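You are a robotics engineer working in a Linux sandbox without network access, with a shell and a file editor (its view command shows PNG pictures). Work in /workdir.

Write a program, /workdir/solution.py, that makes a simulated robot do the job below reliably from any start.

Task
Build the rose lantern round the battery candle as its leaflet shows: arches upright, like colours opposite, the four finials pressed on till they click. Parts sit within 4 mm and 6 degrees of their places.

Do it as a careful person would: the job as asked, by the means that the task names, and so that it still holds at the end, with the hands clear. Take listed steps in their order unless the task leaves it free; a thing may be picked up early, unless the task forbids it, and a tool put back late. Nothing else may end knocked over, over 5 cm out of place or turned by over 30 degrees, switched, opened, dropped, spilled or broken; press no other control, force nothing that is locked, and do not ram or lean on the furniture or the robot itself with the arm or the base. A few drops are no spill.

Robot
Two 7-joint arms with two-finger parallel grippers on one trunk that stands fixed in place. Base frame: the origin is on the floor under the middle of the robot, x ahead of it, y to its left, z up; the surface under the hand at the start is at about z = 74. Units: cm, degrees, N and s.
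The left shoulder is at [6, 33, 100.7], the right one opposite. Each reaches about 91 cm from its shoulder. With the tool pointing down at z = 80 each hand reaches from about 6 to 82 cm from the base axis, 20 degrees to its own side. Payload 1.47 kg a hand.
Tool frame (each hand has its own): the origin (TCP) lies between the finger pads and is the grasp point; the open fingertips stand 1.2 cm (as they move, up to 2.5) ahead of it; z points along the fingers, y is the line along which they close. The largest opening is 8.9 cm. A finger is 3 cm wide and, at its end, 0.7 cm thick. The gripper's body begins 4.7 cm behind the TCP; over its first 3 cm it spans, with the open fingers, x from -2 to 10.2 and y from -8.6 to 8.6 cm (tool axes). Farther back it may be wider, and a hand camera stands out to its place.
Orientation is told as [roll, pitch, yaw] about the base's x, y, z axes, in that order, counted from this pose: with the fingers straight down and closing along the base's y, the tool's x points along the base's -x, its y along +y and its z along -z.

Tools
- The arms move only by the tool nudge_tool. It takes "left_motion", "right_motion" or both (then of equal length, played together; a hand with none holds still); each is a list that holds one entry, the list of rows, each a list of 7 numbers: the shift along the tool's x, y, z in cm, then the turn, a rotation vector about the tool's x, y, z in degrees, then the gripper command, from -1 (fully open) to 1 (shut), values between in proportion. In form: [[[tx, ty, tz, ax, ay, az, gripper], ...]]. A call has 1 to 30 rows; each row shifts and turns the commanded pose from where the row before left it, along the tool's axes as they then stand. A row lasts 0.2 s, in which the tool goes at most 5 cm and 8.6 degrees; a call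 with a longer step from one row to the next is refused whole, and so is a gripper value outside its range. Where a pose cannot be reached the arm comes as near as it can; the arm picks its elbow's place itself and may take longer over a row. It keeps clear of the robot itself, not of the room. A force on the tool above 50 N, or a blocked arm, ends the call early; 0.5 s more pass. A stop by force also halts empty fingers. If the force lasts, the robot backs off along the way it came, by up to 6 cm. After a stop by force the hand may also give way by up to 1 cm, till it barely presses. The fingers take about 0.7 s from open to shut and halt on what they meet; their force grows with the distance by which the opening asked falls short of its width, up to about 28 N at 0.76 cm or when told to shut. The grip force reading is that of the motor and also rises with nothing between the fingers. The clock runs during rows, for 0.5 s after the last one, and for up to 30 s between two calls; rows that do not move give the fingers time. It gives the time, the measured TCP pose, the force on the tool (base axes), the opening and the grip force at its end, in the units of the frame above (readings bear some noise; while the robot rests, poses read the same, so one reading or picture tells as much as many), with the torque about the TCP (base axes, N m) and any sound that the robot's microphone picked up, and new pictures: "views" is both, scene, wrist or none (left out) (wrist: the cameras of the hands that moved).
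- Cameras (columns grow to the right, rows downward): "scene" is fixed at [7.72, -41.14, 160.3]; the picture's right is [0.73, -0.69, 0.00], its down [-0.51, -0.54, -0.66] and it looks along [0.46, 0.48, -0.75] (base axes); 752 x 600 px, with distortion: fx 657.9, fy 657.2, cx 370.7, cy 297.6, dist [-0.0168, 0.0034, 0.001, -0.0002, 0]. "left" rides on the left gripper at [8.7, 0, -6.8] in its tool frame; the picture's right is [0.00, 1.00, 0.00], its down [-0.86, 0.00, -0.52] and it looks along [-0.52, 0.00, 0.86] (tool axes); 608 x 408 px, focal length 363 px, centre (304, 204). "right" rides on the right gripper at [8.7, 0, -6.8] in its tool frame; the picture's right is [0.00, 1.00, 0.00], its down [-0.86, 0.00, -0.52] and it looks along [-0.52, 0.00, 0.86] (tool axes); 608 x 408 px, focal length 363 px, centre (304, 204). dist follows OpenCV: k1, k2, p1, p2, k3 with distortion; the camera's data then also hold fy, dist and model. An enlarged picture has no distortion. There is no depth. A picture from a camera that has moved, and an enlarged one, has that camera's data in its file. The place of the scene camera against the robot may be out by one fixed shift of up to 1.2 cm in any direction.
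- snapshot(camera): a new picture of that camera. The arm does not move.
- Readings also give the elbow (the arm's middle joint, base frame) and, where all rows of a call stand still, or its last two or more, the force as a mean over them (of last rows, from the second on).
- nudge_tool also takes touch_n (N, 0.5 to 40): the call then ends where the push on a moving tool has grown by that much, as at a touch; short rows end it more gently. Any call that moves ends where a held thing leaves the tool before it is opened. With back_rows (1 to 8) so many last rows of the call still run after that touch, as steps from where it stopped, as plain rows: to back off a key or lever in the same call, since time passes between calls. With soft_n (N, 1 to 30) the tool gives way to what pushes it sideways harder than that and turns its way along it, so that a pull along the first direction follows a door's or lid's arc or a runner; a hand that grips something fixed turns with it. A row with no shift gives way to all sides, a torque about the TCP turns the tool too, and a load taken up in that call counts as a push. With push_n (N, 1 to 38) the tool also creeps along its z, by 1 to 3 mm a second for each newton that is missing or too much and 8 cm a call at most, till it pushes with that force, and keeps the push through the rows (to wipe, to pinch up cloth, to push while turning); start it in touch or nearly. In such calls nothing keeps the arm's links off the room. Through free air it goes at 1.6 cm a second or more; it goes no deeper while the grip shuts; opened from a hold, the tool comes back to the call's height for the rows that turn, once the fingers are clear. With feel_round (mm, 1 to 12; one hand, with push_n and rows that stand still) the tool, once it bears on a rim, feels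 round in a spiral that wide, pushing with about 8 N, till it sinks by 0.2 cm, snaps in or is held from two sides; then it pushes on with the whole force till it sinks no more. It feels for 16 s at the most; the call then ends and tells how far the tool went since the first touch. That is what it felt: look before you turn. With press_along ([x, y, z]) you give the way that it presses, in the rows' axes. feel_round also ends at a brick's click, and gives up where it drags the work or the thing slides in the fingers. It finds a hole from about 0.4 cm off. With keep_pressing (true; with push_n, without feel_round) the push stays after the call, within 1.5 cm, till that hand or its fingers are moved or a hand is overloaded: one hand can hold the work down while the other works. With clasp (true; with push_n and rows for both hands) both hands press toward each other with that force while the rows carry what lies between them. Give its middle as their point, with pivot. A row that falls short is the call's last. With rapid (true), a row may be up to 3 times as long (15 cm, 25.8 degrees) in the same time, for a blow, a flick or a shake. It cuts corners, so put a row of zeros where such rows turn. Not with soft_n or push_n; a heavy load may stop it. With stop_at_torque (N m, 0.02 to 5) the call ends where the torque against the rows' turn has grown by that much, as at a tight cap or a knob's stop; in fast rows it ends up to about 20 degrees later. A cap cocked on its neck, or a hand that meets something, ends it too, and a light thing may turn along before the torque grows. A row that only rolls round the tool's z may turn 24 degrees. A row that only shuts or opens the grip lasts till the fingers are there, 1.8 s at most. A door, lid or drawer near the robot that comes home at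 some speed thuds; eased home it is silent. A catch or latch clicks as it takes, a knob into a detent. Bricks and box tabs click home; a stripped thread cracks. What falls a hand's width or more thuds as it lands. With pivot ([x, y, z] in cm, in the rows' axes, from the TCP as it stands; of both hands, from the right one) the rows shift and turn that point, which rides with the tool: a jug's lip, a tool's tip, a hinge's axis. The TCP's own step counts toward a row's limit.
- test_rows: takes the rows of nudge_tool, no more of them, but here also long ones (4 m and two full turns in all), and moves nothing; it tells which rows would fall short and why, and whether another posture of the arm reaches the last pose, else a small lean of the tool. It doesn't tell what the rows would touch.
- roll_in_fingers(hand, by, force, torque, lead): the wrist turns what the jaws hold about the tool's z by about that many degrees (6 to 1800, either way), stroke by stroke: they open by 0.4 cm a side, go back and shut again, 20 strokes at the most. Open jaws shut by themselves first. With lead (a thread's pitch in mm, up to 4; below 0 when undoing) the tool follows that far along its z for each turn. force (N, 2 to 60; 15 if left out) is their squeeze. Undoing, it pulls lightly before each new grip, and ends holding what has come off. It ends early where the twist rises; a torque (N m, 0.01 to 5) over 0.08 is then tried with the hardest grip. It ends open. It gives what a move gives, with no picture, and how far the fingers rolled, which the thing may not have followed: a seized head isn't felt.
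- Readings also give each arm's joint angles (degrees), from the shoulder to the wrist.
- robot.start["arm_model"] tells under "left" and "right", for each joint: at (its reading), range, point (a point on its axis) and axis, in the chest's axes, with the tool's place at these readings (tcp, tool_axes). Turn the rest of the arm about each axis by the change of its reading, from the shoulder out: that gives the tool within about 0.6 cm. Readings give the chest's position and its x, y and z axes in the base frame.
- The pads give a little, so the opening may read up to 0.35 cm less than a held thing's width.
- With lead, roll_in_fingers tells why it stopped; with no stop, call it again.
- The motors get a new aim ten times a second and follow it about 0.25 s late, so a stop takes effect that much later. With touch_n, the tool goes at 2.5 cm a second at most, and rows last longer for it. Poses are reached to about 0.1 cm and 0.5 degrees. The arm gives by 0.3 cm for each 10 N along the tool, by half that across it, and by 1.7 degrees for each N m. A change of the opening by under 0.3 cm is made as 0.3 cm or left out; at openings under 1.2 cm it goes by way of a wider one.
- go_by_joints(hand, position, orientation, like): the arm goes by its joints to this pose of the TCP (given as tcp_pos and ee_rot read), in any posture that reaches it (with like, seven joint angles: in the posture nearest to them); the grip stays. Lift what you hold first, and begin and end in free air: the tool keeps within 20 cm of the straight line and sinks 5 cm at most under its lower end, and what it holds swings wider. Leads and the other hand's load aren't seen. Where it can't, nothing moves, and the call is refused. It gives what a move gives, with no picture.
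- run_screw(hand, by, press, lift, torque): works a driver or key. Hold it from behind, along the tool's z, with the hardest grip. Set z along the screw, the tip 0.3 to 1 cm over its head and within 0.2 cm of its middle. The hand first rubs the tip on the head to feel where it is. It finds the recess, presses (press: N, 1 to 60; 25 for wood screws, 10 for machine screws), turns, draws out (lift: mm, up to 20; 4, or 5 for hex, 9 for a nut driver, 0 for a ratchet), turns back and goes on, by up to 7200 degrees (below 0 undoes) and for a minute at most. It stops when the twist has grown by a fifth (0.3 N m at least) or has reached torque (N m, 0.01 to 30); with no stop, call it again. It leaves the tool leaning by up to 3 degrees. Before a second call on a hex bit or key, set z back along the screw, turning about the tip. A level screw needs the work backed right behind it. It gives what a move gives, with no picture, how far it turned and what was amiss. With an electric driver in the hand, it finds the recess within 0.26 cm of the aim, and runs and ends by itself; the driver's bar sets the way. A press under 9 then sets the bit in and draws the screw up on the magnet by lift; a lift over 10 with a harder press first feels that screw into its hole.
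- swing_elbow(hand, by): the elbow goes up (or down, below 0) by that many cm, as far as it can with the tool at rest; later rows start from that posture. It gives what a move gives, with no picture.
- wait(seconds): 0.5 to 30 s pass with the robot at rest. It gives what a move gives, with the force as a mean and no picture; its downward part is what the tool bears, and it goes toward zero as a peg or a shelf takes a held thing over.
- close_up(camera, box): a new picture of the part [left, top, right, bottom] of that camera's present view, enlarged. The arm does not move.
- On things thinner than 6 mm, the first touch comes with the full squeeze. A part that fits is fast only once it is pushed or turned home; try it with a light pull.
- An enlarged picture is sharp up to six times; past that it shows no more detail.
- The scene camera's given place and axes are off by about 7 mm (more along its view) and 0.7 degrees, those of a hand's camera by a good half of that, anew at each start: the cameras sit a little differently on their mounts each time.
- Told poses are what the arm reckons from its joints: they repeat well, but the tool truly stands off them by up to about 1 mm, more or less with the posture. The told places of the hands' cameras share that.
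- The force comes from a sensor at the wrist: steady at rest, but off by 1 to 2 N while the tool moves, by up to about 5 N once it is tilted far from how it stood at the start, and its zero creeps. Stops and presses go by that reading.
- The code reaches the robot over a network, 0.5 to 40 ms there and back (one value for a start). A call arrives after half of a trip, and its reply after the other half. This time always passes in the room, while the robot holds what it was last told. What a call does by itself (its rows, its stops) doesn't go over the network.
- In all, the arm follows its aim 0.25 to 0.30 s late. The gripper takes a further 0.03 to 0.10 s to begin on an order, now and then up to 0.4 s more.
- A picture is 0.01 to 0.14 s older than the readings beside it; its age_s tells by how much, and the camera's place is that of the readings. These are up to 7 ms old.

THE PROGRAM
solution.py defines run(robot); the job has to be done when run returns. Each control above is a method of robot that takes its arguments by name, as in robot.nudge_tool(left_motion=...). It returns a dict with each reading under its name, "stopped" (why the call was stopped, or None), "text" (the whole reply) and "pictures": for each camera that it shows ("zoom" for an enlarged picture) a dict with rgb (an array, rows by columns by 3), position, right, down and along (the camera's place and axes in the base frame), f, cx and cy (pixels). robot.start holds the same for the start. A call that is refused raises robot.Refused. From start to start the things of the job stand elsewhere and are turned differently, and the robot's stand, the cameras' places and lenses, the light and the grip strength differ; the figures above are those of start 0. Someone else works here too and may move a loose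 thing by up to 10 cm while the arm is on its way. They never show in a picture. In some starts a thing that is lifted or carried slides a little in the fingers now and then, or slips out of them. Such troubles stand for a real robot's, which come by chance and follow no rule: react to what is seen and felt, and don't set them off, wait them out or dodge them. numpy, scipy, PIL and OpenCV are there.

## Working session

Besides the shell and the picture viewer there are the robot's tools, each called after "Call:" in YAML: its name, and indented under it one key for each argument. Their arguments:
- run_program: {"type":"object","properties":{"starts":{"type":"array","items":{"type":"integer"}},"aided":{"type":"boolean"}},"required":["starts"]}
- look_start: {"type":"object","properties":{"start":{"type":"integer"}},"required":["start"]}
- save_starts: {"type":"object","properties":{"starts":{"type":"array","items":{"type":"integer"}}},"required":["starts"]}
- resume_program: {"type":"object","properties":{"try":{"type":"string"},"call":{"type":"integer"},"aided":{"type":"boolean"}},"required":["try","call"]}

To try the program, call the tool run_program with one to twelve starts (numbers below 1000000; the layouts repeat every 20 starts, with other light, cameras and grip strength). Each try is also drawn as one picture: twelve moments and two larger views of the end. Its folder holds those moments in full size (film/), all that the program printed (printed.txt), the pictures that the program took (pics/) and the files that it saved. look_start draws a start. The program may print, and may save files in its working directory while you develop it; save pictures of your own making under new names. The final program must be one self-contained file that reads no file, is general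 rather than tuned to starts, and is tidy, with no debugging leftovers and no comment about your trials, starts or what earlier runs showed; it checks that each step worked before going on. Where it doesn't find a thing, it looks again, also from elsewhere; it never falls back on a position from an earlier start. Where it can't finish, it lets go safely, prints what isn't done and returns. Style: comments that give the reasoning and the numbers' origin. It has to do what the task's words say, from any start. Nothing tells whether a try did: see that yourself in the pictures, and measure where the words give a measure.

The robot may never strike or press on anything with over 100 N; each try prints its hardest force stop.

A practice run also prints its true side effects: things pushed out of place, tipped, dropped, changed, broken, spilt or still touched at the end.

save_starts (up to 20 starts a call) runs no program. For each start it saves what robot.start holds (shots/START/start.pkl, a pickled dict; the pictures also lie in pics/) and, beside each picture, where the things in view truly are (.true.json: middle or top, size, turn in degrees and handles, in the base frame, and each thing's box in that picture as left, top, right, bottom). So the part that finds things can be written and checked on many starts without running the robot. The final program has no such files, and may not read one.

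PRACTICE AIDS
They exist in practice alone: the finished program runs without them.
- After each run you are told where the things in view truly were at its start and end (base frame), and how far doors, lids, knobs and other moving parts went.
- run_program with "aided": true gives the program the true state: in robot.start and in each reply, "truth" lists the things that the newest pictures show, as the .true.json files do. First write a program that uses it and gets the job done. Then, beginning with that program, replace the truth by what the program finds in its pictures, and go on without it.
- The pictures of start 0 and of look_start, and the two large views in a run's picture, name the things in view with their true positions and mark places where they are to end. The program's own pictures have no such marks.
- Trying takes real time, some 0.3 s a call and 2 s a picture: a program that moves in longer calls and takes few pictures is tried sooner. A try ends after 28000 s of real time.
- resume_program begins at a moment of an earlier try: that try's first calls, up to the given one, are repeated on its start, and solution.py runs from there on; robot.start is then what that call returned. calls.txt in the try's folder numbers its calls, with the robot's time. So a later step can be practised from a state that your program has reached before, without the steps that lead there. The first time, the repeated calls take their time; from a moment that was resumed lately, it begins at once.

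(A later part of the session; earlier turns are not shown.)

```bash
cd /workdir && cat src/c_shapes.py src/e_grips.py
```

```text
# ---------------------------------------------------------------- the parts

class Shape:
    """A kind of part: the edges and turned profiles that show in pictures, and the boxes that it fills."""

    def __init__(self, colour, grip, turns):
        self.colour, self.grip = colour, grip       # grip: its width between the fingers
        self.turns = np.arange(0, 360, turns)       # turns about its z that leave it alike
        self.lines, self.brims, self.lathes, self.boxes, self.solid = np.zeros((0, 6)), [], [], [], []
        self.spots = []    # (colour, weight, points): where it has that colour or, with a weight below 0, hasn't

    def line(self, a, b, step=0.4, faces=None):
        """With the normals of two faces, a line shows only as part of the outline; with one, when that is in view."""
        way = np.subtract(b, a, dtype=float)
        length = np.linalg.norm(way)
        u = np.linspace(0.1, length - 0.1, max(2, int(length / step) + 1))[:, None]    # corners are left out
        line = np.hstack([a + u * unit(way), 0 * u + unit(way)])
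        if faces:
            self.brims.append((line, faces))
        else:
            self.lines = np.vstack([self.lines, line])

    def square(self, middle, half, step=0.4):
        corners = middle + CORNERS * half / 4.5
        for a, b in zip(corners, np.roll(corners, 1, 0)):
            self.line(a, b, step)

    def ring(self, middle, radius, count):
        a = np.arange(count) * 2 * np.pi / count
        out = np.c_[np.cos(a), np.sin(a), 0 * a]
        self.lines = np.vstack([self.lines, np.hstack([middle + radius * out, np.cross(Z, out)])])

    def box(self, low, high, solid=True):
        """Only solid boxes hide things; the others merely bound something round."""
        self.boxes.append((Pose(np.add(low, high) / 2), np.subtract(high, low) / 2))
        if solid:
            self.solid.append(self.boxes[-1])

    def edges(self, eye):
        """Points and directions [n, 6] of the edges and outlines as seen from there (own frame)."""
        found = [self.lines]
        for line, faces in self.brims:
            facing = np.dot(faces, unit(eye - line[0, :3]))
            if facing[0] > 0.3 if len(faces) == 1 else facing.prod() < 0:
                found.append(line)
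        a = np.arange(40) * 2 * np.pi / 40
        round_ = np.c_[np.cos(a), np.sin(a), 0 * a]
        for profile in self.lathes:    # (radius, height) from the bottom up
            normals = unit(np.diff(profile, axis=0)[:, ::-1] * [1, -1])
            for p, q, n in zip(profile, profile[1:], normals):
                # A cone's outline lies where its normal is square to the line of sight.
                sight = eye - p[1] * Z
                c = (n[0] * p[0] - n[1] * sight[2]) / (n[0] * np.hypot(*sight[:2]) + 1e-9)
                count = int(np.linalg.norm(q - p) / 0.14)
                for side in (-1, 1) if abs(c) < 1 and count else ():
                    out = turn(Z, heading(sight) + side * np.degrees(np.arccos(c)))[:, 0]
                    r, z = (p + (q - p) * (np.arange(count)[:, None] + 0.5) / count).T
                    way = unit((q - p)[0] * out + (q - p)[1] * Z)
                    found.append(np.hstack([np.outer(r, out) + np.outer(z, Z), np.tile(way, (count, 1))]))
            for p, n, m in zip(profile[1:], normals, normals[1:]):
                # A convex rim is an outline where one of its faces turns away; a sharp one shows anyway.
                points = p[0] * round_ + p[1] * Z
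                facing = [((k[0] * round_ + k[1] * Z) * (eye - points)).sum(1) > 0 for k in (n, m)]
                shown = facing[0] | facing[1] if n @ m < 0.3 else facing[0] ^ facing[1]
                if n[0] * m[1] > n[1] * m[0]:
                    found.append(np.hstack([points, np.cross(Z, round_)])[shown])
        return np.vstack(found)

    def corners(self):
        return np.vstack([pose.at(SIGNS * half) for pose, half in self.boxes])

    def middle(self):
        return (self.corners().min(0) + self.corners().max(0)) / 2

    def balls_at(self, pose):
        balls = []
        for box, half in self.boxes:
            radius = min(half.min(), 0.9)
            spans = [np.linspace(radius - h, h - radius, int(np.ceil((h - radius) / 0.6)) + 1) for h in half]
            balls += [[*(pose @ box).at(p), radius] for p in itertools.product(*spans)]
        return np.array(balls)


def circle(radius, step=15):
    return np.array([turn(Z, a)[:, 0] * radius for a in range(0, 360, step)])


def grid(xs, ys, zs):
    return np.array(list(itertools.product(xs, ys, zs)), float)


def make_shapes():
    """Origins lie in the middle of the underside (the plinth's in its top), z up, y along the grip."""
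    plinth = Shape("dark", 13, 90)
    plinth.box([-6.5, -6.5, -PLINTH_HIGH], [6.5, 6.5, 0])
    plinth.square(0 * Z, 6.5)
    plinth.square(-PLINTH_HIGH * Z, 6.5, 0.8)
    plinth.ring(0 * Z, 2.01, 24)

    crown = Shape("dark", CROWN_BAR, 90)
    for z in (0, CROWN_THICK):
        crown.square(z * Z, 6, 0.4 if z else 0.8)
        crown.square(z * Z, 6 - CROWN_BAR, 0.4 if z else 0.8)
    for s in (-1, 1):
        middle = s * (6 - CROWN_BAR / 2)
        crown.box([middle - CROWN_BAR / 2, -6, 0], [middle + CROWN_BAR / 2, 6, CROWN_THICK])
        crown.box([-6, middle - CROWN_BAR / 2, 0], [6, middle + CROWN_BAR / 2, CROWN_THICK])
    for corner in CORNERS:
        plinth.square(corner, 0.835, 0.3)
        for z in (0, CROWN_THICK):
            crown.ring(corner + z * Z, 0.38, 12)
    spots = grid(*[(-5.6, -3.7, -1.8, 0, 1.8, 3.7, 5.6)] * 2, [CROWN_THICK / 2])
    window = np.abs(spots).max(1) < 3
    crown.spots = [("dark", 1, spots[~window]), ("dark", -1, spots[window])]

    post, h = Shape("wood", POST_WIDE, 90), POST_WIDE / 2
    post.box([-h, -h, 0], [h, h, POST_SHOULDER])
    post.box([-0.32, -0.32, POST_SHOULDER], [0.32, 0.32, POST_LONG], solid=False)
    post.square(0.08 * Z, h, 0.15)
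    post.lathes.append(np.array([(0.32, POST_SHOULDER), (0.32, POST_LONG - 0.4), (0.11, POST_LONG), (0, POST_LONG)]))
    post.spots = [("wood", 1, grid((-0.6, 0.6), (-0.6, 0.6), np.linspace(0.2, POST_SHOULDER - 0.2, 8))),
                  ("wood", 2, grid([0], [0], (12.2, 12.6, 13)))]
    for R in (turn(Z, a) for a in post.turns):
        post.line(R @ [h, h, 0.1], R @ [h, h, POST_SHOULDER], 0.5)
        for s in (-1, 1):    # the groove's lips, and the shoulder beside them
            post.line(R @ [h, s * 0.18, POST_FOOT], R @ [h, s * 0.18, POST_SHOULDER], 1.0)
            post.line(R @ [h, s * 0.18, POST_SHOULDER], R @ [h, s * h, POST_SHOULDER], 0.2)

    panels, w, t = [Shape("red", PANEL_THICK, 180), Shape("green", PANEL_THICK, 180)], PANEL_WIDE / 2, PANEL_THICK / 2
    for panel in panels:
        panel.box([-w, -t, 0], [w, t, PANEL_HIGH])
        corners = np.array([[-w, 0, 0], [w, 0, 0], [w, 0, PANEL_HIGH], [-w, 0, PANEL_HIGH]])
        for (a, b), face in itertools.product(zip(corners, np.roll(corners, 1, 0)), (Y, -Y)):
            panel.line(a + t * face, b + t * face, 0.3, (face, np.cross(unit(b - a), Y)))
        # The window is 5.2 cm wide and starts 1.25 cm up; its round arch is centred 6.15 cm up, by the big rose.
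        window = np.vstack([circle(2.6, 30)[:7, [0, 2, 1]] + 6.15 * Z, [[-2.6, 0, 1.25], [2.6, 0, 1.25]]])
        for (a, b), face in itertools.product(zip(window, np.roll(window, 1, 0)), (Y, -Y)):
            panel.line(a + t * face, b + t * face, 0.7, (face,))
        spots = grid((-3.7, -3, -2.1, -0.7, 0.7, 2.1, 3, 3.7), [0], (0.3, 0.9, 1.7, 3, 4.4, 5.7, 7, 8.3, 9.1, 9.6))
        arch = np.hypot(spots[:, 0], np.maximum(spots[:, 2] - 6.15, 0))
        glass = (arch < 2.6) & (spots[:, 2] > 1.25)
        panel.spots = [(panel.colour, 1, spots[~glass]), ("red", 1, grid((-0.6, 0.6), [0], (5.4, 6.6))),
                       (panel.colour, -0.6, spots[glass & (np.linalg.norm(spots - 6 * Z, axis=1) > 1.5)])]

    candle, r = Shape("wax", CANDLE_WIDE, 30), CANDLE_WIDE / 2
    candle.box([-r, -r, 0], [r, r, CANDLE_BODY], solid=False)
    candle.box([-0.4, -0.4, CANDLE_BODY], [0.4, 0.4, CANDLE_HIGH])    # the flame
    candle.solid += [(upright(CANDLE_BODY / 2 * Z, a), np.array([0.9 * r, 0.38 * r, CANDLE_BODY / 2]))
                     for a in range(0, 180, 45)]
    candle.lathes.append(np.array([(0, 0), (r - 0.1, 0), (r, 0.1), (r, CANDLE_BODY - 0.1), (r - 0.1, CANDLE_BODY),
                                   (0, CANDLE_BODY)]))
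    candle.ring(CANDLE_BODY * Z, 1.6, 28)
    candle.spots = [("pale", 1, np.vstack([circle(r - 0.2, 30) + z * Z for z in (0.2, CANDLE_BODY - 0.2)])),
                    ("brass", 2, grid([0], [0], (2.6, 3, 3.4)))]

    finial, r = Shape("brass", FINIAL_WIDE, 30), FINIAL_WIDE / 2
    finial.box([-r, -r, 0], [r, r, FINIAL_LONG], solid=False)
    finial.solid.append((Pose(Z), np.array([0.5, 0.5, 1.0])))
    finial.lathes.append(np.array([(0, 0), (0.75, 0), (r, 0.1), (r, 1.1), (0.7, 1.4), (r, 1.8), (0.6, 2.3),
                                   (0, FINIAL_LONG)]))
    finial.spots = [("gold", 1, np.vstack([circle(0.7, 60) + z * Z for z in (0.15, 1, 1.8)] + [2.3 * Z]))]
    return plinth, candle, post, *panels, crown, finial


PLINTH, CANDLE, POST, RED, GREEN, CROWN, FINIAL = make_shapes()
PANELS, RACKED, ROUND = (RED, GREEN), (POST, RED, GREEN), (CANDLE, FINIAL)
NAMES = {PLINTH: "plinth", CANDLE: "candle", POST: "post", RED: "red panel", GREEN: "green panel", CROWN: "crown",
         FINIAL: "finial"}
LOOKS = {PLINTH: ["dark"], CANDLE: ["pale", "brass", "gold", "wood"], POST: ["wood", "brass", "gold"], CROWN: ["dark"],
         RED: ["red", "dark", "pale"], GREEN: ["green", "red", "dark", "pale"], FINIAL: ["gold", "brass", "wood"]}


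class Part:
    """One part and where it is believed to be. Unless that is sure, it needs a close look before it is touched."""

    def __init__(self, shape, pose, sure=True):
        self.shape, self.pose, self.sure, self.name = shape, pose, sure, NAMES[shape]

    def boxes(self, solid=False):
        return [(self.pose @ box, half) for box, half in (self.shape.solid if solid else self.shape.boxes)]

    def corners(self):
        return self.pose.at(self.shape.corners())

    @property
    def middle(self):
        return self.pose.at(self.shape.middle)


def lean(pose):
    return float(np.degrees(np.arccos(np.clip(pose.R[2, 2], -1, 1))))


def stands(pose):
    return lean(pose) < 35


def lying(shape, ground):
    """A long part on its side, its middle over the ground pose, pointing along that pose's x."""
    R = turn(Y, 90) @ turn(Z, 90 * (shape in PANELS))
    return ground @ Pose([-shape.middle[2], 0, -(shape.corners() @ R[2]).min()], R)


def alike(shape, pose):
    """The poses in which the part looks the same; a round one on its side keeps the underside that its grips assume."""
    return [pose] if shape in ROUND and not stands(pose) else [pose @ upright(0 * Z, a) for a in shape.turns]


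def plainest(shape, pose):
    """Of the poses that look the same, the one nearest to standing or to what `lying` gives."""
    if shape is CROWN:
        return pose if pose.R[2, 2] > 0 else pose @ Pose(CROWN_THICK * Z, turn(X, 180))
    top_side = lying(shape, Pose(0 * Z)).R[2]
    poses = [pose @ upright(0 * Z, a) for a in (range(360) if shape in ROUND else shape.turns)]
    return pose if stands(pose) else max(poses, key=lambda pose: pose.R[2] @ top_side)


# ---------------------------------------------------------------- grips

class Grip:
    """A way to hold a part: the tool's pose in the part's frame, the width held, and how unwelcome it is."""

    def __init__(self, pose, width, spare, cost):
        self.pose, self.width, self.cost = pose, width, cost
        self.opening = width + 2 * spare
        self.balls = hand_balls(self.opening)
        self.balls[:, 3] += 0.6 * (self.balls[:, 2] < -3.5)    # only the fingers may come really close to things
        # Fingers on a panel's edges would meet the pins, so the panel slides the last of the way down its grooves.
        self.by_edges = width == PANEL_WIDE
        self.short = 4.6 * self.by_edges


def high_grip(at, tilt, width, cost):
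    """The middle of the pads, 0.8 cm ahead of the TCP, on a point. Tilting buys reach and costs view."""
    R = tool_axes(0, tilt)
    return Grip(Pose(at - 0.8 * R[:, 2], R), width, 0.8, cost + (tilt / 32) ** 2)


def low_grip(at, tilt, width, yaw=0, frame=Pose(0 * Z), spare=0.8, cost=None):
    """The pads' lowest edge or corner on a point. A pad is 3.2 cm wide, its corners are rounded by 0.45."""
    R = tool_axes(yaw, tilt)
    corner = np.array([-1.15 if tilt >= 0 else 1.15, 0, finger_tip(width + 2 * spare) - 0.45])
    aside = turn(Z, yaw) @ X * -corner[0] * max(1 - abs(tilt) / 42, 0)    # a pad that lies flat is centred
    return Grip(frame @ Pose(at + 0.45 * Z + aside - R @ corner, R), width, spare, (tilt / 32) ** 2 if cost is None else cost)


def make_grips():
    """Grips for standing parts, for raising lying ones, and for carrying those to where they can be raised."""
    standing = {
        # Above the recess's rim or, next to the tray's wall, above that.
        CANDLE: [low_grip(z * Z, tilt, CANDLE_WIDE, cost=z + (tilt / 32) ** 2) for tilt in (0, 20, 35) for z in (0.7, 1.1)],
        # A deep grip leaves the part more room to slide in; a shallow one keeps the hand off its neighbours.
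        POST: [high_grip((POST_SHOULDER - deep) * Z, tilt, POST_WIDE, 2.5 - deep)
               for tilt in (0, 15, 27, 36) for deep in (2.5, 1.5)],
        # A tilted hand holds a panel toward its camera's side, to stay off the post behind it.
        RED: [high_grip(np.array([-tilt / 45, 0, PANEL_HIGH - deep]), tilt, PANEL_THICK, 2 - deep)
              for tilt in (0, 18, 30, 40) for deep in (2, 0.7)],
        CROWN: [low_grip(np.array([0, s * (6 - CROWN_BAR / 2), 0.05]), tilt, CROWN_BAR)
                for tilt in (0, 15, 30) for s in (-1, 1)],
        FINIAL: [low_grip(0.55 * Z, tilt, FINIAL_WIDE) for tilt in (0, 16, 30, 42)]}

    def on_side(shape, along, up, tilt, yaw=0, spare=0.8, cost=None, across=0):
        """Measured from the ground under the lying part's middle."""
        width = PANEL_WIDE if shape in PANELS else FINIAL_LONG if yaw % 180 else shape.grip
        return low_grip(np.array([along, across, up]), tilt, width, yaw, lying(shape, Pose(0 * Z)).inverse(), spare, cost)

    # The hand leans over the part's top end and swings through a right angle. The flatter it starts, the steeper it ends.
    swings = ((60, 0, 0), (45, 0, 0.5), (30, 0, 2), (-35, 180, 2))
    raising = {CANDLE: [on_side(CANDLE, 0, 0.3, 60, cost=0)],
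               POST: [on_side(POST, along, 0.3, tilt, yaw, cost=cost + abs(along - 3.2) / 3)
                      for tilt, yaw, cost in swings for along in (3.2, 1)],
               RED: [on_side(RED, 3.6, 0, tilt, yaw, 0.44, cost) for tilt, yaw, cost in swings],
               CROWN: [],
               FINIAL: [on_side(FINIAL, 0.25, 0.15, 60, cost=0)]}
    carrying = {CANDLE: [on_side(CANDLE, -0.9, 0.5, tilt, yaw) for tilt in (0, 25, 42) for yaw in (0, 180)],
                POST: [on_side(POST, along, 0.3, tilt, yaw, cost=(tilt / 32) ** 2 + abs(along) / 3)
                       for along in (-0.5, -4.5, 3.5) for tilt in (0, 25, 45) for yaw in (0, 180)],
                RED: [on_side(RED, along, 0, tilt, yaw, 0.44)
                      for along in (0, -3.3, 3.3) for tilt in (15, 30, 45) for yaw in (0, 180)],
                CROWN: [],
                # By its sides or its ends. Near the tray's wall the fingers open less and stand aside.
                FINIAL: [on_side(FINIAL, x, 0.3, tilt, yaw, spare,
                                 (tilt / 32) ** 2 + (yaw % 180) / 45 + abs(aside) - 2 * spare + 1.6, y)
                         for yaw in (0, 90, 180, 270) for spare in (0.8, 0.45)
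                         for tilt, aside in ((0, 0), (0, -0.9), (0, 0.9), (22, 0), (42, 0))
                         for x, y, _ in [aside * turn(Z, yaw)[:, 0]]]}
    return [{**grips, GREEN: grips[RED]} for grips in (standing, raising, carrying)]


STANDING_GRIPS, RAISING_GRIPS, CARRYING_GRIPS = make_grips()


def levelled(pose):
    """A panel leans by 2 degrees in its slot; the pads stand it upright on its foot as they shut."""
    return upright(pose.p, pose.yaw) if lean(pose) < 4 else pose


def backed_off(tool, by):
    return tool @ Pose(-by * Z)


def effort(hand, tools, balls, rise, boxes):
    """What it costs to work at each tool pose, come to it from behind and lift from it (inf: can't be done)."""
    poses = [(tool, backed_off(tool, 4.5), tool.moved(rise * Z)) for tool in tools]
    gap = clearance(carried(balls, [pose for three in poses for pose in three]), boxes).reshape(-1, 3).min(1)
    cost, fitting = np.full(len(tools), np.inf), np.flatnonzero(gap > 0.1)
    if len(fitting):
        q, strain = hand.arm.solve([pose for i in fitting for pose in poses[i]])
        pedestal = (Pose(hand.other.arm.shoulder), np.array([13, 13, 30]))    # with the margin that the robot keeps
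        gap = np.minimum(gap[fitting], clearance(hand.arm.balls(q), [*boxes, pedestal]).reshape(-1, 3).min(1) - 1)
        cost[fitting] = (strain + (q[:, 6] / 2.5) ** 2).reshape(-1, 3).max(1) \
            + np.where(gap > 0.1, 0.5 / np.maximum(gap, 0.1), np.inf)
    for i in fitting:
        # A wrist far over on the other side gets in the other arm's way.
        cost[i] += (max(-hand.sign * backed_off(tools[i], 20).p[1], 0) / 18) ** 2
        cost[i] += 5 * sum(np.linalg.norm(tools[i].p - bad.p) < within and angle_of(tools[i].R.T @ bad.R) < 12
                           for bad, within in hand.shunned)
    return cost
```

```bash
cd /workdir && cat src/a_base.py src/b_hand.py
```

```text
"""Builds the rose lantern: candle, posts, red panels, green panels, crown, finials (the leaflet's order).

Every part is found by its colour, measured by fitting its edges in the hand cameras' pictures, lined up with
its place while both are in one picture, set in by touch, and checked. Units: cm, degrees, N.
"""
import contextlib
import functools
import heapq
import itertools

import cv2
import numpy as np
from scipy import ndimage
from scipy.spatial.transform import Rotation

X, Y, Z = np.eye(3)
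SIGNS = np.array(list(itertools.product((-1, 1), repeat=3)))    # a box's corners

# The robot, from its description.
TABLE = 74.0
FULL_OPEN = 8.89
CAMERA_AT = np.array([8.7, 0.0, -6.8])
CAMERA_AXES = np.array([[0, 1, 0], [-0.855, 0, -0.518], [-0.518, 0, 0.855]]).T    # right, down, along
FOCAL, HALF_PICTURE = 362.6, np.array([304.0, 204.0])

# The kit, measured in enlarged pictures.
PLINTH_HIGH, SOCKET_DEEP, RECESS_DEEP = 2.4, 1.6, 0.5
CORNERS = np.array([[4.5, 4.5, 0], [-4.5, 4.5, 0], [-4.5, -4.5, 0], [4.5, -4.5, 0]])
POST_WIDE, POST_FOOT, POST_SHOULDER, POST_LONG = 1.6, 1.6, 11.6, 13.4
PANEL_WIDE, PANEL_HIGH, PANEL_THICK = 8.0, 9.9, 0.2
CROWN_THICK, CROWN_BAR = 0.8, 2.7
CANDLE_WIDE, CANDLE_BODY, CANDLE_HIGH = 3.8, 2.0, 3.8
FINIAL_WIDE, FINIAL_LONG = 1.7, 2.5
RACK_FLOOR, RACK_TOP, TRAY_FLOOR, RAIL_TOP = 0.6, 2.0, 0.4, 1.2    # over the table

TOUCHABLE = 0.6    # as obstacles, table and rack count so much lower: fingertips have to work right down to them


class Trouble(Exception):
    """A step didn't work out; the caller looks again and repeats it."""


class Dropped(Trouble):
    """The part has left the fingers."""


class NoWay(Trouble):
    """An arm can't get to a pose. Nothing was disturbed, so another pose can be tried at once."""


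# ---------------------------------------------------------------- geometry

def unit(v):
    return v / np.maximum(np.linalg.norm(v, axis=-1, keepdims=True), 1e-9)


def turn(axis, degrees):
    return Rotation.from_rotvec(np.radians(degrees) * np.asarray(axis, float)).as_matrix()


def from_rotvec(radians):
    return Rotation.from_rotvec(radians).as_matrix()


def to_rotvec(R):
    return Rotation.from_matrix(R).as_rotvec()


def angle_of(R):
    return np.degrees(np.linalg.norm(to_rotvec(R), axis=-1))


def heading(v):
    return np.degrees(np.arctan2(v[..., 1], v[..., 0]))


def wrap(degrees, period=360.0):
    return (degrees + period / 2) % period - period / 2


def flat_distance(a, b):
    return np.linalg.norm((np.asarray(a) - b)[..., :2], axis=-1)


class Pose:
    """A place p and axes R (as columns)."""

    def __init__(self, p, R=np.eye(3)):
        self.p, self.R = np.array(p, float), R

    def __matmul__(self, other):
        return Pose(self.at(other.p), self.R @ other.R)

    def at(self, points):
        return np.asarray(points, float) @ self.R.T + self.p

    def inverse(self):
        return Pose(-self.p @ self.R, self.R.T)

    def moved(self, shift):
        return Pose(self.p + shift, self.R)

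    def at_height(self, z):
        return Pose([self.p[0], self.p[1], z], self.R)

    @property
    def yaw(self):
        return heading(self.R[:, 1]) - 90


DOWN = np.diag([-1.0, 1.0, -1.0])    # the tool's axes at roll = pitch = yaw = 0


def tool_axes(yaw, tilt=0.0):
    """Fingers down; a positive tilt raises the camera's side. At yaw 180 the camera is on the far side."""
    return turn(Z, yaw) @ turn(Y, tilt) @ DOWN


def upright(p, yaw=0.0):
    return Pose(p, turn(Z, yaw))


def finger_tip(opening):
    """How far the tips stand ahead of the TCP: they swing on 4.2 cm links, from 1.2 (open) to 2.5."""
    return np.sqrt(4.2 ** 2 - (opening / 2 - 1.39) ** 2) - 1.67


def hand_balls(opening):
    """The hand as balls (x, y, z, radius) in the tool frame, measured from the other hand's camera."""
    tip, half = finger_tip(opening), opening / 2
    balls = [(0, 0, -6.9, 2.2), (0, 0, -14, 3.9), (0, 0, -17, 4.2), (0, 0, -21, 4.5), (0, 0, -25, 4.5),
             (9.4, 0, -8, 1.9), (7, 0, -10, 0.8), (5, 0, -11.3, 0.8)]
    for s in (-1, 1):
        balls += [(x, s * (half + 0.35), tip - back, 0.35)
                  for x in (-1.2, -0.4, 0.4, 1.2) for back in (0.4, 1.4, 2.5, 3.6)]
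        balls += [(0, s * (half + 0.7), tip - back, 0.65) for back in (1.5, 2.5, 3.5)]
        balls += [(x, s * (half + 0.7), tip - 4.7, 1.0) for x in (-0.5, 0.5)]
        balls += [(0, s * (half + 2.2), tip - 6, 0.9), (0, s * (0.9 * half + 3.9), tip - 6.9, 0.9),
                  (0, s * 2.7, -6.9, 2.2), (0, s * 2, -10, 2.9),
                  (-4.7, s * 0.8, -9.4, 1.2), (-4.7, s * 0.8, -11.4, 1.2)]
    return np.array(balls)


def hand_boxes(opening, with_camera):
    """The hand as boxes (pose, half sizes) in the tool frame, for what it hides."""
    tip, half = finger_tip(opening), opening / 2
    boxes = [((0, 0, -17.4), (4.3, 5, 12.6))] + [((8.5, 0, -9), (3, 2.5, 3))] * with_camera
    for s in (-1, 1):
        boxes += [((0, s * (half + 0.47), tip - 2.55), (1.68, 0.47, 2.65)),
                  ((0, s * (half + 0.9), tip - 3.6), (1.0, 0.7, 2.6)),
                  ((0, s * (half + 2.4), tip - 6.4), (1.5, 2.8, 1.9))]
    return [(Pose(middle), np.array(size)) for middle, size in boxes]


def clearance(balls, boxes):
    """Least gap between balls [..., n, 4] and boxes (pose, half sizes), for each leading index."""
    gap = np.full(balls.shape[:-1], 50.0)
    for pose, half in boxes:
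        out = np.abs((balls[..., :3] - pose.p) @ pose.R) - half
        gap = np.minimum(gap, np.linalg.norm(np.maximum(out, 0), axis=-1) + np.minimum(out.max(-1), 0))
    return (gap - balls[..., 3]).min(-1)


def carried(balls, poses):
    """Balls of the tool frame at each of these tool poses."""
    p, R = np.array([t.p for t in poses]), np.array([t.R for t in poses])
    centres = balls[:, :3] @ R.transpose(0, 2, 1) + p[:, None]
    return np.concatenate([centres, np.broadcast_to(balls[:, 3:], centres.shape[:2] + (1,))], -1)


class Linkage:
    """One arm's kinematics, for many postures at once (angles in radians)."""

    def __init__(self, start, side):
        model, chest = start["arm_model"][side], Pose(start["chest position"], np.array(start["chest axes"]).T)
        self.rest, self.limits = np.radians(model["at"]), np.radians(np.add(model["range"], [5, -5]))
        self.limits[3, 0] = np.radians(32)    # the arm is at its longest with the elbow at 24 degrees
        self.points, self.axes = chest.at(model["point"]), unit(np.array(model["axis"]) @ chest.R.T)
        self.tool = chest @ Pose(model["tcp"], np.array(model["tool_axes"]).T)
        self.shoulder = self.points[0]
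        self.sense = np.sign(self.axes[0, 2])    # the left arm's upright joints count the other way round

    def forward(self, q):
        R, shift, points, axes = np.tile(np.eye(3), (len(q), 1, 1)), np.zeros((len(q), 3)), [], []
        for point, axis, change in zip(self.points, self.axes, (q - self.rest).T[..., None, None]):
            points.append(R @ point + shift)
            axes.append(R @ axis)
            K = np.cross(np.eye(3), axis)
            R = R @ (np.eye(3) + np.sin(change) * K + (1 - np.cos(change)) * (K @ K))
            shift = points[-1] - R @ point
        return R @ self.tool.p + shift, R @ self.tool.R, np.stack(points, 1), np.stack(axes, 1)

    def solve(self, poses):
        """Elbow-up postures for these tool poses, and how much each strains the arm (inf: out of reach)."""
        p, R = np.array([t.p for t in poses]), np.array([t.R for t in poses])
        bearing = heading(p - 15 * R[:, :, 2] - self.shoulder)
        q = np.tile([0.0, 15, 0, 95, 0, 70, 0], (len(p), 1))
        q[:, 0] = self.sense * bearing
        q[:, 6] = -self.sense * wrap(heading(R[:, :, 1]) + 90 - bearing)
        q = np.radians(q)
        for step in range(24):    # damped least squares; the spare freedom keeps elbow and forearm untwisted
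            at, axes_now, points, axes = self.forward(q)
            miss = np.hstack([(p - at) / 30, to_rotvec(R @ axes_now.transpose(0, 2, 1))])
            Jt = np.concatenate([np.cross(axes, at[:, None] - points) / 30, axes], 2)
            wish = -q * [0, 0, 0.3, 0, 0.15, 0, 0] * (step < 18)
            rest = miss[..., None] - Jt.transpose(0, 2, 1) @ wish[..., None]
            change = wish + (Jt @ np.linalg.solve(Jt.transpose(0, 2, 1) @ Jt + 1e-3 * np.eye(6), rest))[..., 0]
            change *= 0.4 / np.maximum(np.abs(change).max(1, keepdims=True), 0.4)
            q = np.clip(q + change, *self.limits.T)
        a = np.degrees(q)
        # A stretched or folded elbow, a straight or far twisted wrist: there the arm follows rows badly.
        strain = (np.maximum(55 - a[:, 3], 0) / 20) ** 2 + (np.maximum(a[:, 3] - 145, 0) / 10) ** 2 \
            + (np.maximum(22 - a[:, 5], 0) / 15) ** 2 + (np.maximum(np.abs(a[:, 6]) - 135, 0) / 20) ** 2 \
            + (np.maximum(np.abs(a[:, 2]) - 20, 0) / 30) ** 2
        return q, np.where(np.linalg.norm(miss, axis=1) < 0.004, strain, np.inf)

    def balls(self, q):
        """Upper arm and forearm as balls of the links' radius."""
        points = self.forward(q)[2]
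        chain = [points[:, a] + (points[:, b] - points[:, a]) * u
                 for a, b, n in ((1, 3, 4), (3, 4, 6), (4, 6, 2)) for u in np.arange(1, n + 1) / n]
        return np.concatenate([np.stack(chain, 1), np.full((len(q), len(chain), 1), 5.5)], -1)


def between(a, b, step):
    """Poses on the straight way from a (left out) to b, at most step cm and 6 degrees apart."""
    swing = to_rotvec(a.R.T @ b.R)
    n = int(max(np.linalg.norm(b.p - a.p) / step, np.degrees(np.linalg.norm(swing)) / 6)) + 1
    return [Pose(a.p + (b.p - a.p) * u, a.R @ from_rotvec(swing * u)) for u in np.arange(1, n + 1) / n]


# ---------------------------------------------------------------- the hands

def goes_straight(a, b):
    """Over longer ways and turns, rows would let the elbow and wrist drift into awkward postures."""
    return np.linalg.norm(b.p - a.p) < 31 and angle_of(a.R.T @ b.R) < 14


class Hand:
    """One arm with its gripper and camera."""

    def __init__(self, cell, side):
        self.cell, self.robot, self.side = cell, cell.robot, side
        self.sign = 1 if side == "left" else -1
        self.arm = Linkage(self.robot.start, side)
        self.aim = self.pose            # rows count from the commanded pose, which no reading tells
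        self.asked = FULL_OPEN
        self.mount = np.zeros(6)        # how the camera sits off its told place and axes
        self.calibrated = False
        self.shunned = []               # (pose, radius): where the hand had no way to, or failed
        self.balance = np.ones(3)       # gains that undo the camera's colour cast
        self.load, self.hold, self.held = None, None, None    # the held part, its pose in the tool frame, its grip

    def reading(self, name):
        return np.array(self.cell.reply[f"{self.side}_{name}"], float)

    @property
    def pose(self):
        return Pose(self.reading("tcp_pos"),
                    Rotation.from_euler("xyz", self.reading("ee_rot"), degrees=True).as_matrix() @ DOWN)

    @property
    def opening(self):
        return float(self.reading("gripper_width"))

    @property
    def joints(self):
        return np.radians(self.reading("joint angles"))

    @property
    def other(self):
        return next(hand for hand in self.cell.hands if hand is not self)

    def rows(self, poses):
        steps = [a.inverse() @ b for a, b in zip([self.aim] + poses, poses)]
        grip = float(np.clip(1 - 2 * self.asked / FULL_OPEN, -1, 1))
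        return {f"{self.side}_motion": [[[*map(float, s.p), *map(float, np.degrees(to_rotvec(s.R))), grip]
                                         for s in steps]]}

    def follow(self, poses, **options):
        """Runs through the poses; true if a touch ended it."""
        for i in range(0, len(poses), 30):
            part = poses[i:i + 30]
            reply = self.cell.note(self.robot.nudge_tool(**self.rows(part), **options))
            if self.arrive(reply, part[-1], "touch_n" in options):
                return True
        return False

    def arrive(self, reply, goal, may_touch=False):
        """Takes stock after a move: is the part still there, and did the hand get where it should?"""
        now, stopped = self.pose, reply["stopped"]
        short = np.linalg.norm(now.p - goal.p) > 0.7 or angle_of(now.R.T @ goal.R) > 2.5
        # Poses are met to about 0.3 mm; leaning the belief toward the reading wears off any fixed offset.
        self.aim = now if stopped or short else \
            Pose(goal.p + 0.4 * (now.p - goal.p), goal.R @ from_rotvec(0.4 * to_rotvec(goal.R.T @ now.R)))
        if self.load and (self.opening < 0.4 * self.held.width or "left the" in (stopped or "")):
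            part, self.load = self.load, None
            raise Dropped(f"the {part.name} slipped out of the fingers")
        if stopped and not may_touch:
            raise Trouble(f"the {self.side} hand was stopped ({stopped})")
        if short and not stopped:
            raise NoWay(f"the {self.side} hand doesn't reach so far")
        return bool(stopped)

    def go(self, goal, step=2.0, **options):
        return self.follow(between(self.aim, goal, step), **options)

    def shift(self, by, step=2.0, **options):
        return self.go(self.aim.moved(by), step, **options)

    def bear(self, poses):
        """Runs through poses that lie inside the work. The arm is a spring of about 10 N a cm, so it falls short."""
        reply = self.cell.note(self.robot.nudge_tool(**self.rows(poses)))
        self.aim = self.pose if reply["stopped"] else poses[-1]
        return reply

    def press(self):
        """Presses straight down from a touch, 4 N harder in each step till it clicks, and eases off again."""
        start, idle, clicks = self.aim, self.reading("ft_force"), self.cell.clicks
        for _ in range(11):
            # Under load the arm also bends sideways, enough to tip the lantern: each step takes that back.
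            goal = self.aim.moved(np.r_[0.8 * (start.p - self.pose.p)[:2], -0.4])
            stopped = self.bear(between(self.aim, goal, 0.15) + [goal])["stopped"]
            trace(self, start)
            # A push fit takes 30 N at the most; sinking by more than the bore's depth means the fingers slide.
            spent = (self.reading("ft_force") - idle)[2] > 34 or self.pose.p[2] < start.p[2] - 1.1
            if self.cell.clicks > clicks or stopped or spent:
                break
        self.bear(between(self.aim, start.at_height(self.pose.p[2]), 0.4))

    def grip(self, opening):
        if abs(opening - self.asked) > 0.05:
            self.asked = opening
            self.cell.note(self.robot.nudge_tool(**self.rows([self.aim])))

    def balls(self, opening=None):
        """The hand and what it holds."""
        balls = hand_balls(self.opening if opening is None else opening)
        return np.vstack([balls, self.load.shape.balls_at(self.hold)]) if self.load else balls

    def whole_arm(self):
        return np.vstack([self.arm.balls(self.joints[None])[0], carried(self.balls()[::2], [self.pose])[0],
                          [[*(self.arm.shoulder - down * Z), 8] for down in range(0, 40, 8)]])    # its pedestal

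    def gap_to_other(self, poses, q):
        mine = np.concatenate([self.arm.balls(q), carried(self.balls()[::2], poses)], 1)
        theirs = self.other.whole_arm()
        gaps = np.linalg.norm(mine[:, :, None, :3] - theirs[:, :3], axis=-1) - mine[:, :, None, 3] - theirs[:, 3]
        return gaps.min((1, 2))

    def is_free(self, a, b, boxes, air, margin_at):
        """Whether the hand can go from one (pose, posture) to the other."""
        if goes_straight(a[0], b[0]):
            poses = between(a[0], b[0], 1.0)
            if (clearance(carried(self.balls(), poses), boxes) < margin_at(np.array([t.p for t in poses]))).any():
                return False
            poses = poses[::-4][::-1]
            q, strain = self.arm.solve(poses)
            if not np.isfinite(strain).all():
                return False
        else:    # the joints turn evenly; that way is only roughly known, so it needs the full air from end to end
            u = np.linspace(0, 1, int(np.abs(b[1] - a[1]) @ [70, 70, 50, 50, 30, 30, 10] / 2) + 3)[:, None]
            q = a[1] + u * (b[1] - a[1])
            p, R = self.arm.forward(q)[:2]
            way, poses = unit(b[0].p - a[0].p), [Pose(*pose) for pose in zip(p, R)]
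            aside = np.linalg.norm(p - p[0] - np.outer((p - p[0]) @ way, way), axis=1)
            if aside.max() > 14 or p[:, 2].min() < min(p[0, 2], p[-1, 2]) - 3.5:    # the robot refuses 20 and 5
                return False
            if clearance(carried(self.balls(), poses), boxes).min() < air:
                return False
            poses, q = poses[::2], q[::2]
        gap = self.gap_to_other([a[0], *poses], np.vstack([a[1], q]))
        return clearance(self.arm.balls(q), boxes).min() > 1 and gap.min() > min(gap[0] - 0.5, 4)

    def risk(self, a, b):
        """How much of a leg carries the part over the lantern's opening, which fingers can't get anything out of."""
        if not self.load or self.load.shape in (CANDLE, CROWN):
            return 0.0
        middle = self.hold.at(self.load.shape.middle)
        way = self.cell.plinth.pose.inverse().at(np.linspace(a.at(middle), b.at(middle), 30))
        return 0.12 * flat_distance(way[0], way[-1]) * np.maximum(6.5 - np.abs(way[:, :2]).max(1), 0).mean()

    def route(self, goal, air, refused):
        """The plainest free chain of (pose, posture) to the goal: straight there, or by way of higher, nearer poses."""
        boxes, now = self.cell.obstacles(), self.aim
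        ends = clearance(carried(self.balls(), [now, goal]), boxes)

        def margin_at(p):
            """So much air all round; less only near an end that has less."""
            away = np.linalg.norm(p[:, None] - [now.p, goal.p], axis=2)
            return np.minimum((ends - 0.2 + air / 20 * np.maximum(away - 4, 0)).min(1), 0.7 * air)

        def ways_out(pose):
            inward, aside = unit(np.r_[(self.arm.shoulder - pose.p)[:2], 0]), unit(np.cross(pose.R[:, 1], Z))
            outs = [pose.moved(up * Z + near * inward) for up, near in
                    ((4, 0), (8, 0), (14, 0), (20, 0), (26, 0), (5, 8), (14, 8), (20, 10), (14, 18), (24, 18))]
            outs += [pose.moved(4 * Z + by * aside) for by in (-11, 11)] + [backed_off(pose, by) for by in (6, 12)]
            return [out for out in outs if out.p[2] < 114]

        middle = [Pose([x, y * self.sign, 107], tool_axes(180 + yaw * self.sign, 10))
                  for x, y, yaw in ((40, 18, 0), (50, 18, 0), (45, 0, -30), (42, 35, 10))]
        round_about = [goal.moved(by + 2 * Z) for by in circle(10, 45)] if self.load else []
        poses = [now, goal, *ways_out(goal), *ways_out(now), *middle, *round_about]
        q, strain = self.arm.solve(poses)
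        q[0], strain[0] = self.joints, 0
        stops, roomy = list(zip(poses, q)), clearance(carried(self.balls(), poses), boxes) > air
        # Dijkstra's search; a leg is only checked when its turn comes.
        queue, done = [(0.0, [0])], set()
        while queue and np.isfinite(strain[1]):
            cost, chain = heapq.heappop(queue)
            i = chain[-1]
            if i in done or i and (any(np.allclose([poses[k].p for k in chain[-2:]], leg, atol=1) for leg in refused)
                                   or not self.is_free(stops[chain[-2]], stops[i], boxes, air, margin_at)):
                continue
            if i == 1:
                return [stops[k] for k in chain[1:]]
            done.add(i)
            for k in set(np.flatnonzero(np.isfinite(strain))) - done:
                if roomy[i] and roomy[k] or goes_straight(poses[i], poses[k]):
                    more = 0.5 + 0.2 * strain[k] + np.linalg.norm(q[k] - q[i]) + self.risk(poses[i], poses[k])
                    heapq.heappush(queue, (cost + more, chain + [k]))
        return []

    def travel(self, goal):
        """Near things the hand goes straight; far and round it goes by its joints, into the posture that was planned."""
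        refused = []
        while len(refused) < 5 and (chain := self.route(goal, 4, refused) or self.route(goal, 2, refused)):
            for last, (pose, q) in zip([self.aim] + [pose for pose, _ in chain], chain):
                try:
                    if goes_straight(last, pose):
                        self.go(pose, 2.5)
                    else:
                        self.arrive(self.cell.note(self.robot.go_by_joints(
                            hand=self.side, position=pose.p.tolist(), like=np.degrees(q).tolist(),
                            orientation=Rotation.from_matrix(pose.R @ DOWN).as_euler("xyz", degrees=True).tolist())), pose)
                except (self.robot.Refused, NoWay):
                    refused.append([last.p, pose.p])
                    break
            else:
                return
        self.shunned.append((goal, 16))
        raise NoWay(f"the {self.side} hand has no free way")

    def travel_to_best(self, tools, costs):
        """Goes to the cheapest of these poses that there is a way to, and gives its index."""
        for i in np.argsort(costs)[:8]:
            if np.isfinite(costs[i]):
                with contextlib.suppress(NoWay):
                    self.travel(tools[i])
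                    return i
        raise NoWay(f"the {self.side} hand has no free way")

    def rest(self):
        """Out of the other arm's way, on its own side; with a part, still over the table."""
        x, y = (42, 36) if self.load else (30, 54)
        goal = Pose([x, y * self.sign, 104], tool_axes(180 + 40 * self.sign))
        if np.linalg.norm(self.aim.p - goal.p) > 1:
            self.travel(goal)

    def look(self, points=None, most=5.0):
        """A picture, enlarged round these points as far as they all fit in."""
        tool = self.pose
        if points is None:
            return View(self.robot.snapshot(camera=self.side)["pictures"][self.side], self, self.cell.hands)
        seen = (tool @ Pose(CAMERA_AT, CAMERA_AXES)).inverse().at(points)
        uv = np.clip(FOCAL * seen[:, :2] / np.maximum(seen[:, 2:], 1), -HALF_PICTURE, HALF_PICTURE)
        share = np.clip(((np.ptp(uv, axis=0) / 2 + 14) / HALF_PICTURE).max(), 1 / most, 1)    # 14 px: mount's error
        if share > 0.92:
            return self.look()
        middle = HALF_PICTURE + np.clip((uv.min(0) + uv.max(0)) / 2, (share - 1) * HALF_PICTURE,
                                        (1 - share) * HALF_PICTURE)
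        box = np.r_[middle - share * HALF_PICTURE, middle + share * HALF_PICTURE].round().astype(int).tolist()
        return View(self.robot.close_up(camera=self.side, box=box)["pictures"]["zoom"], self, self.cell.hands)
```

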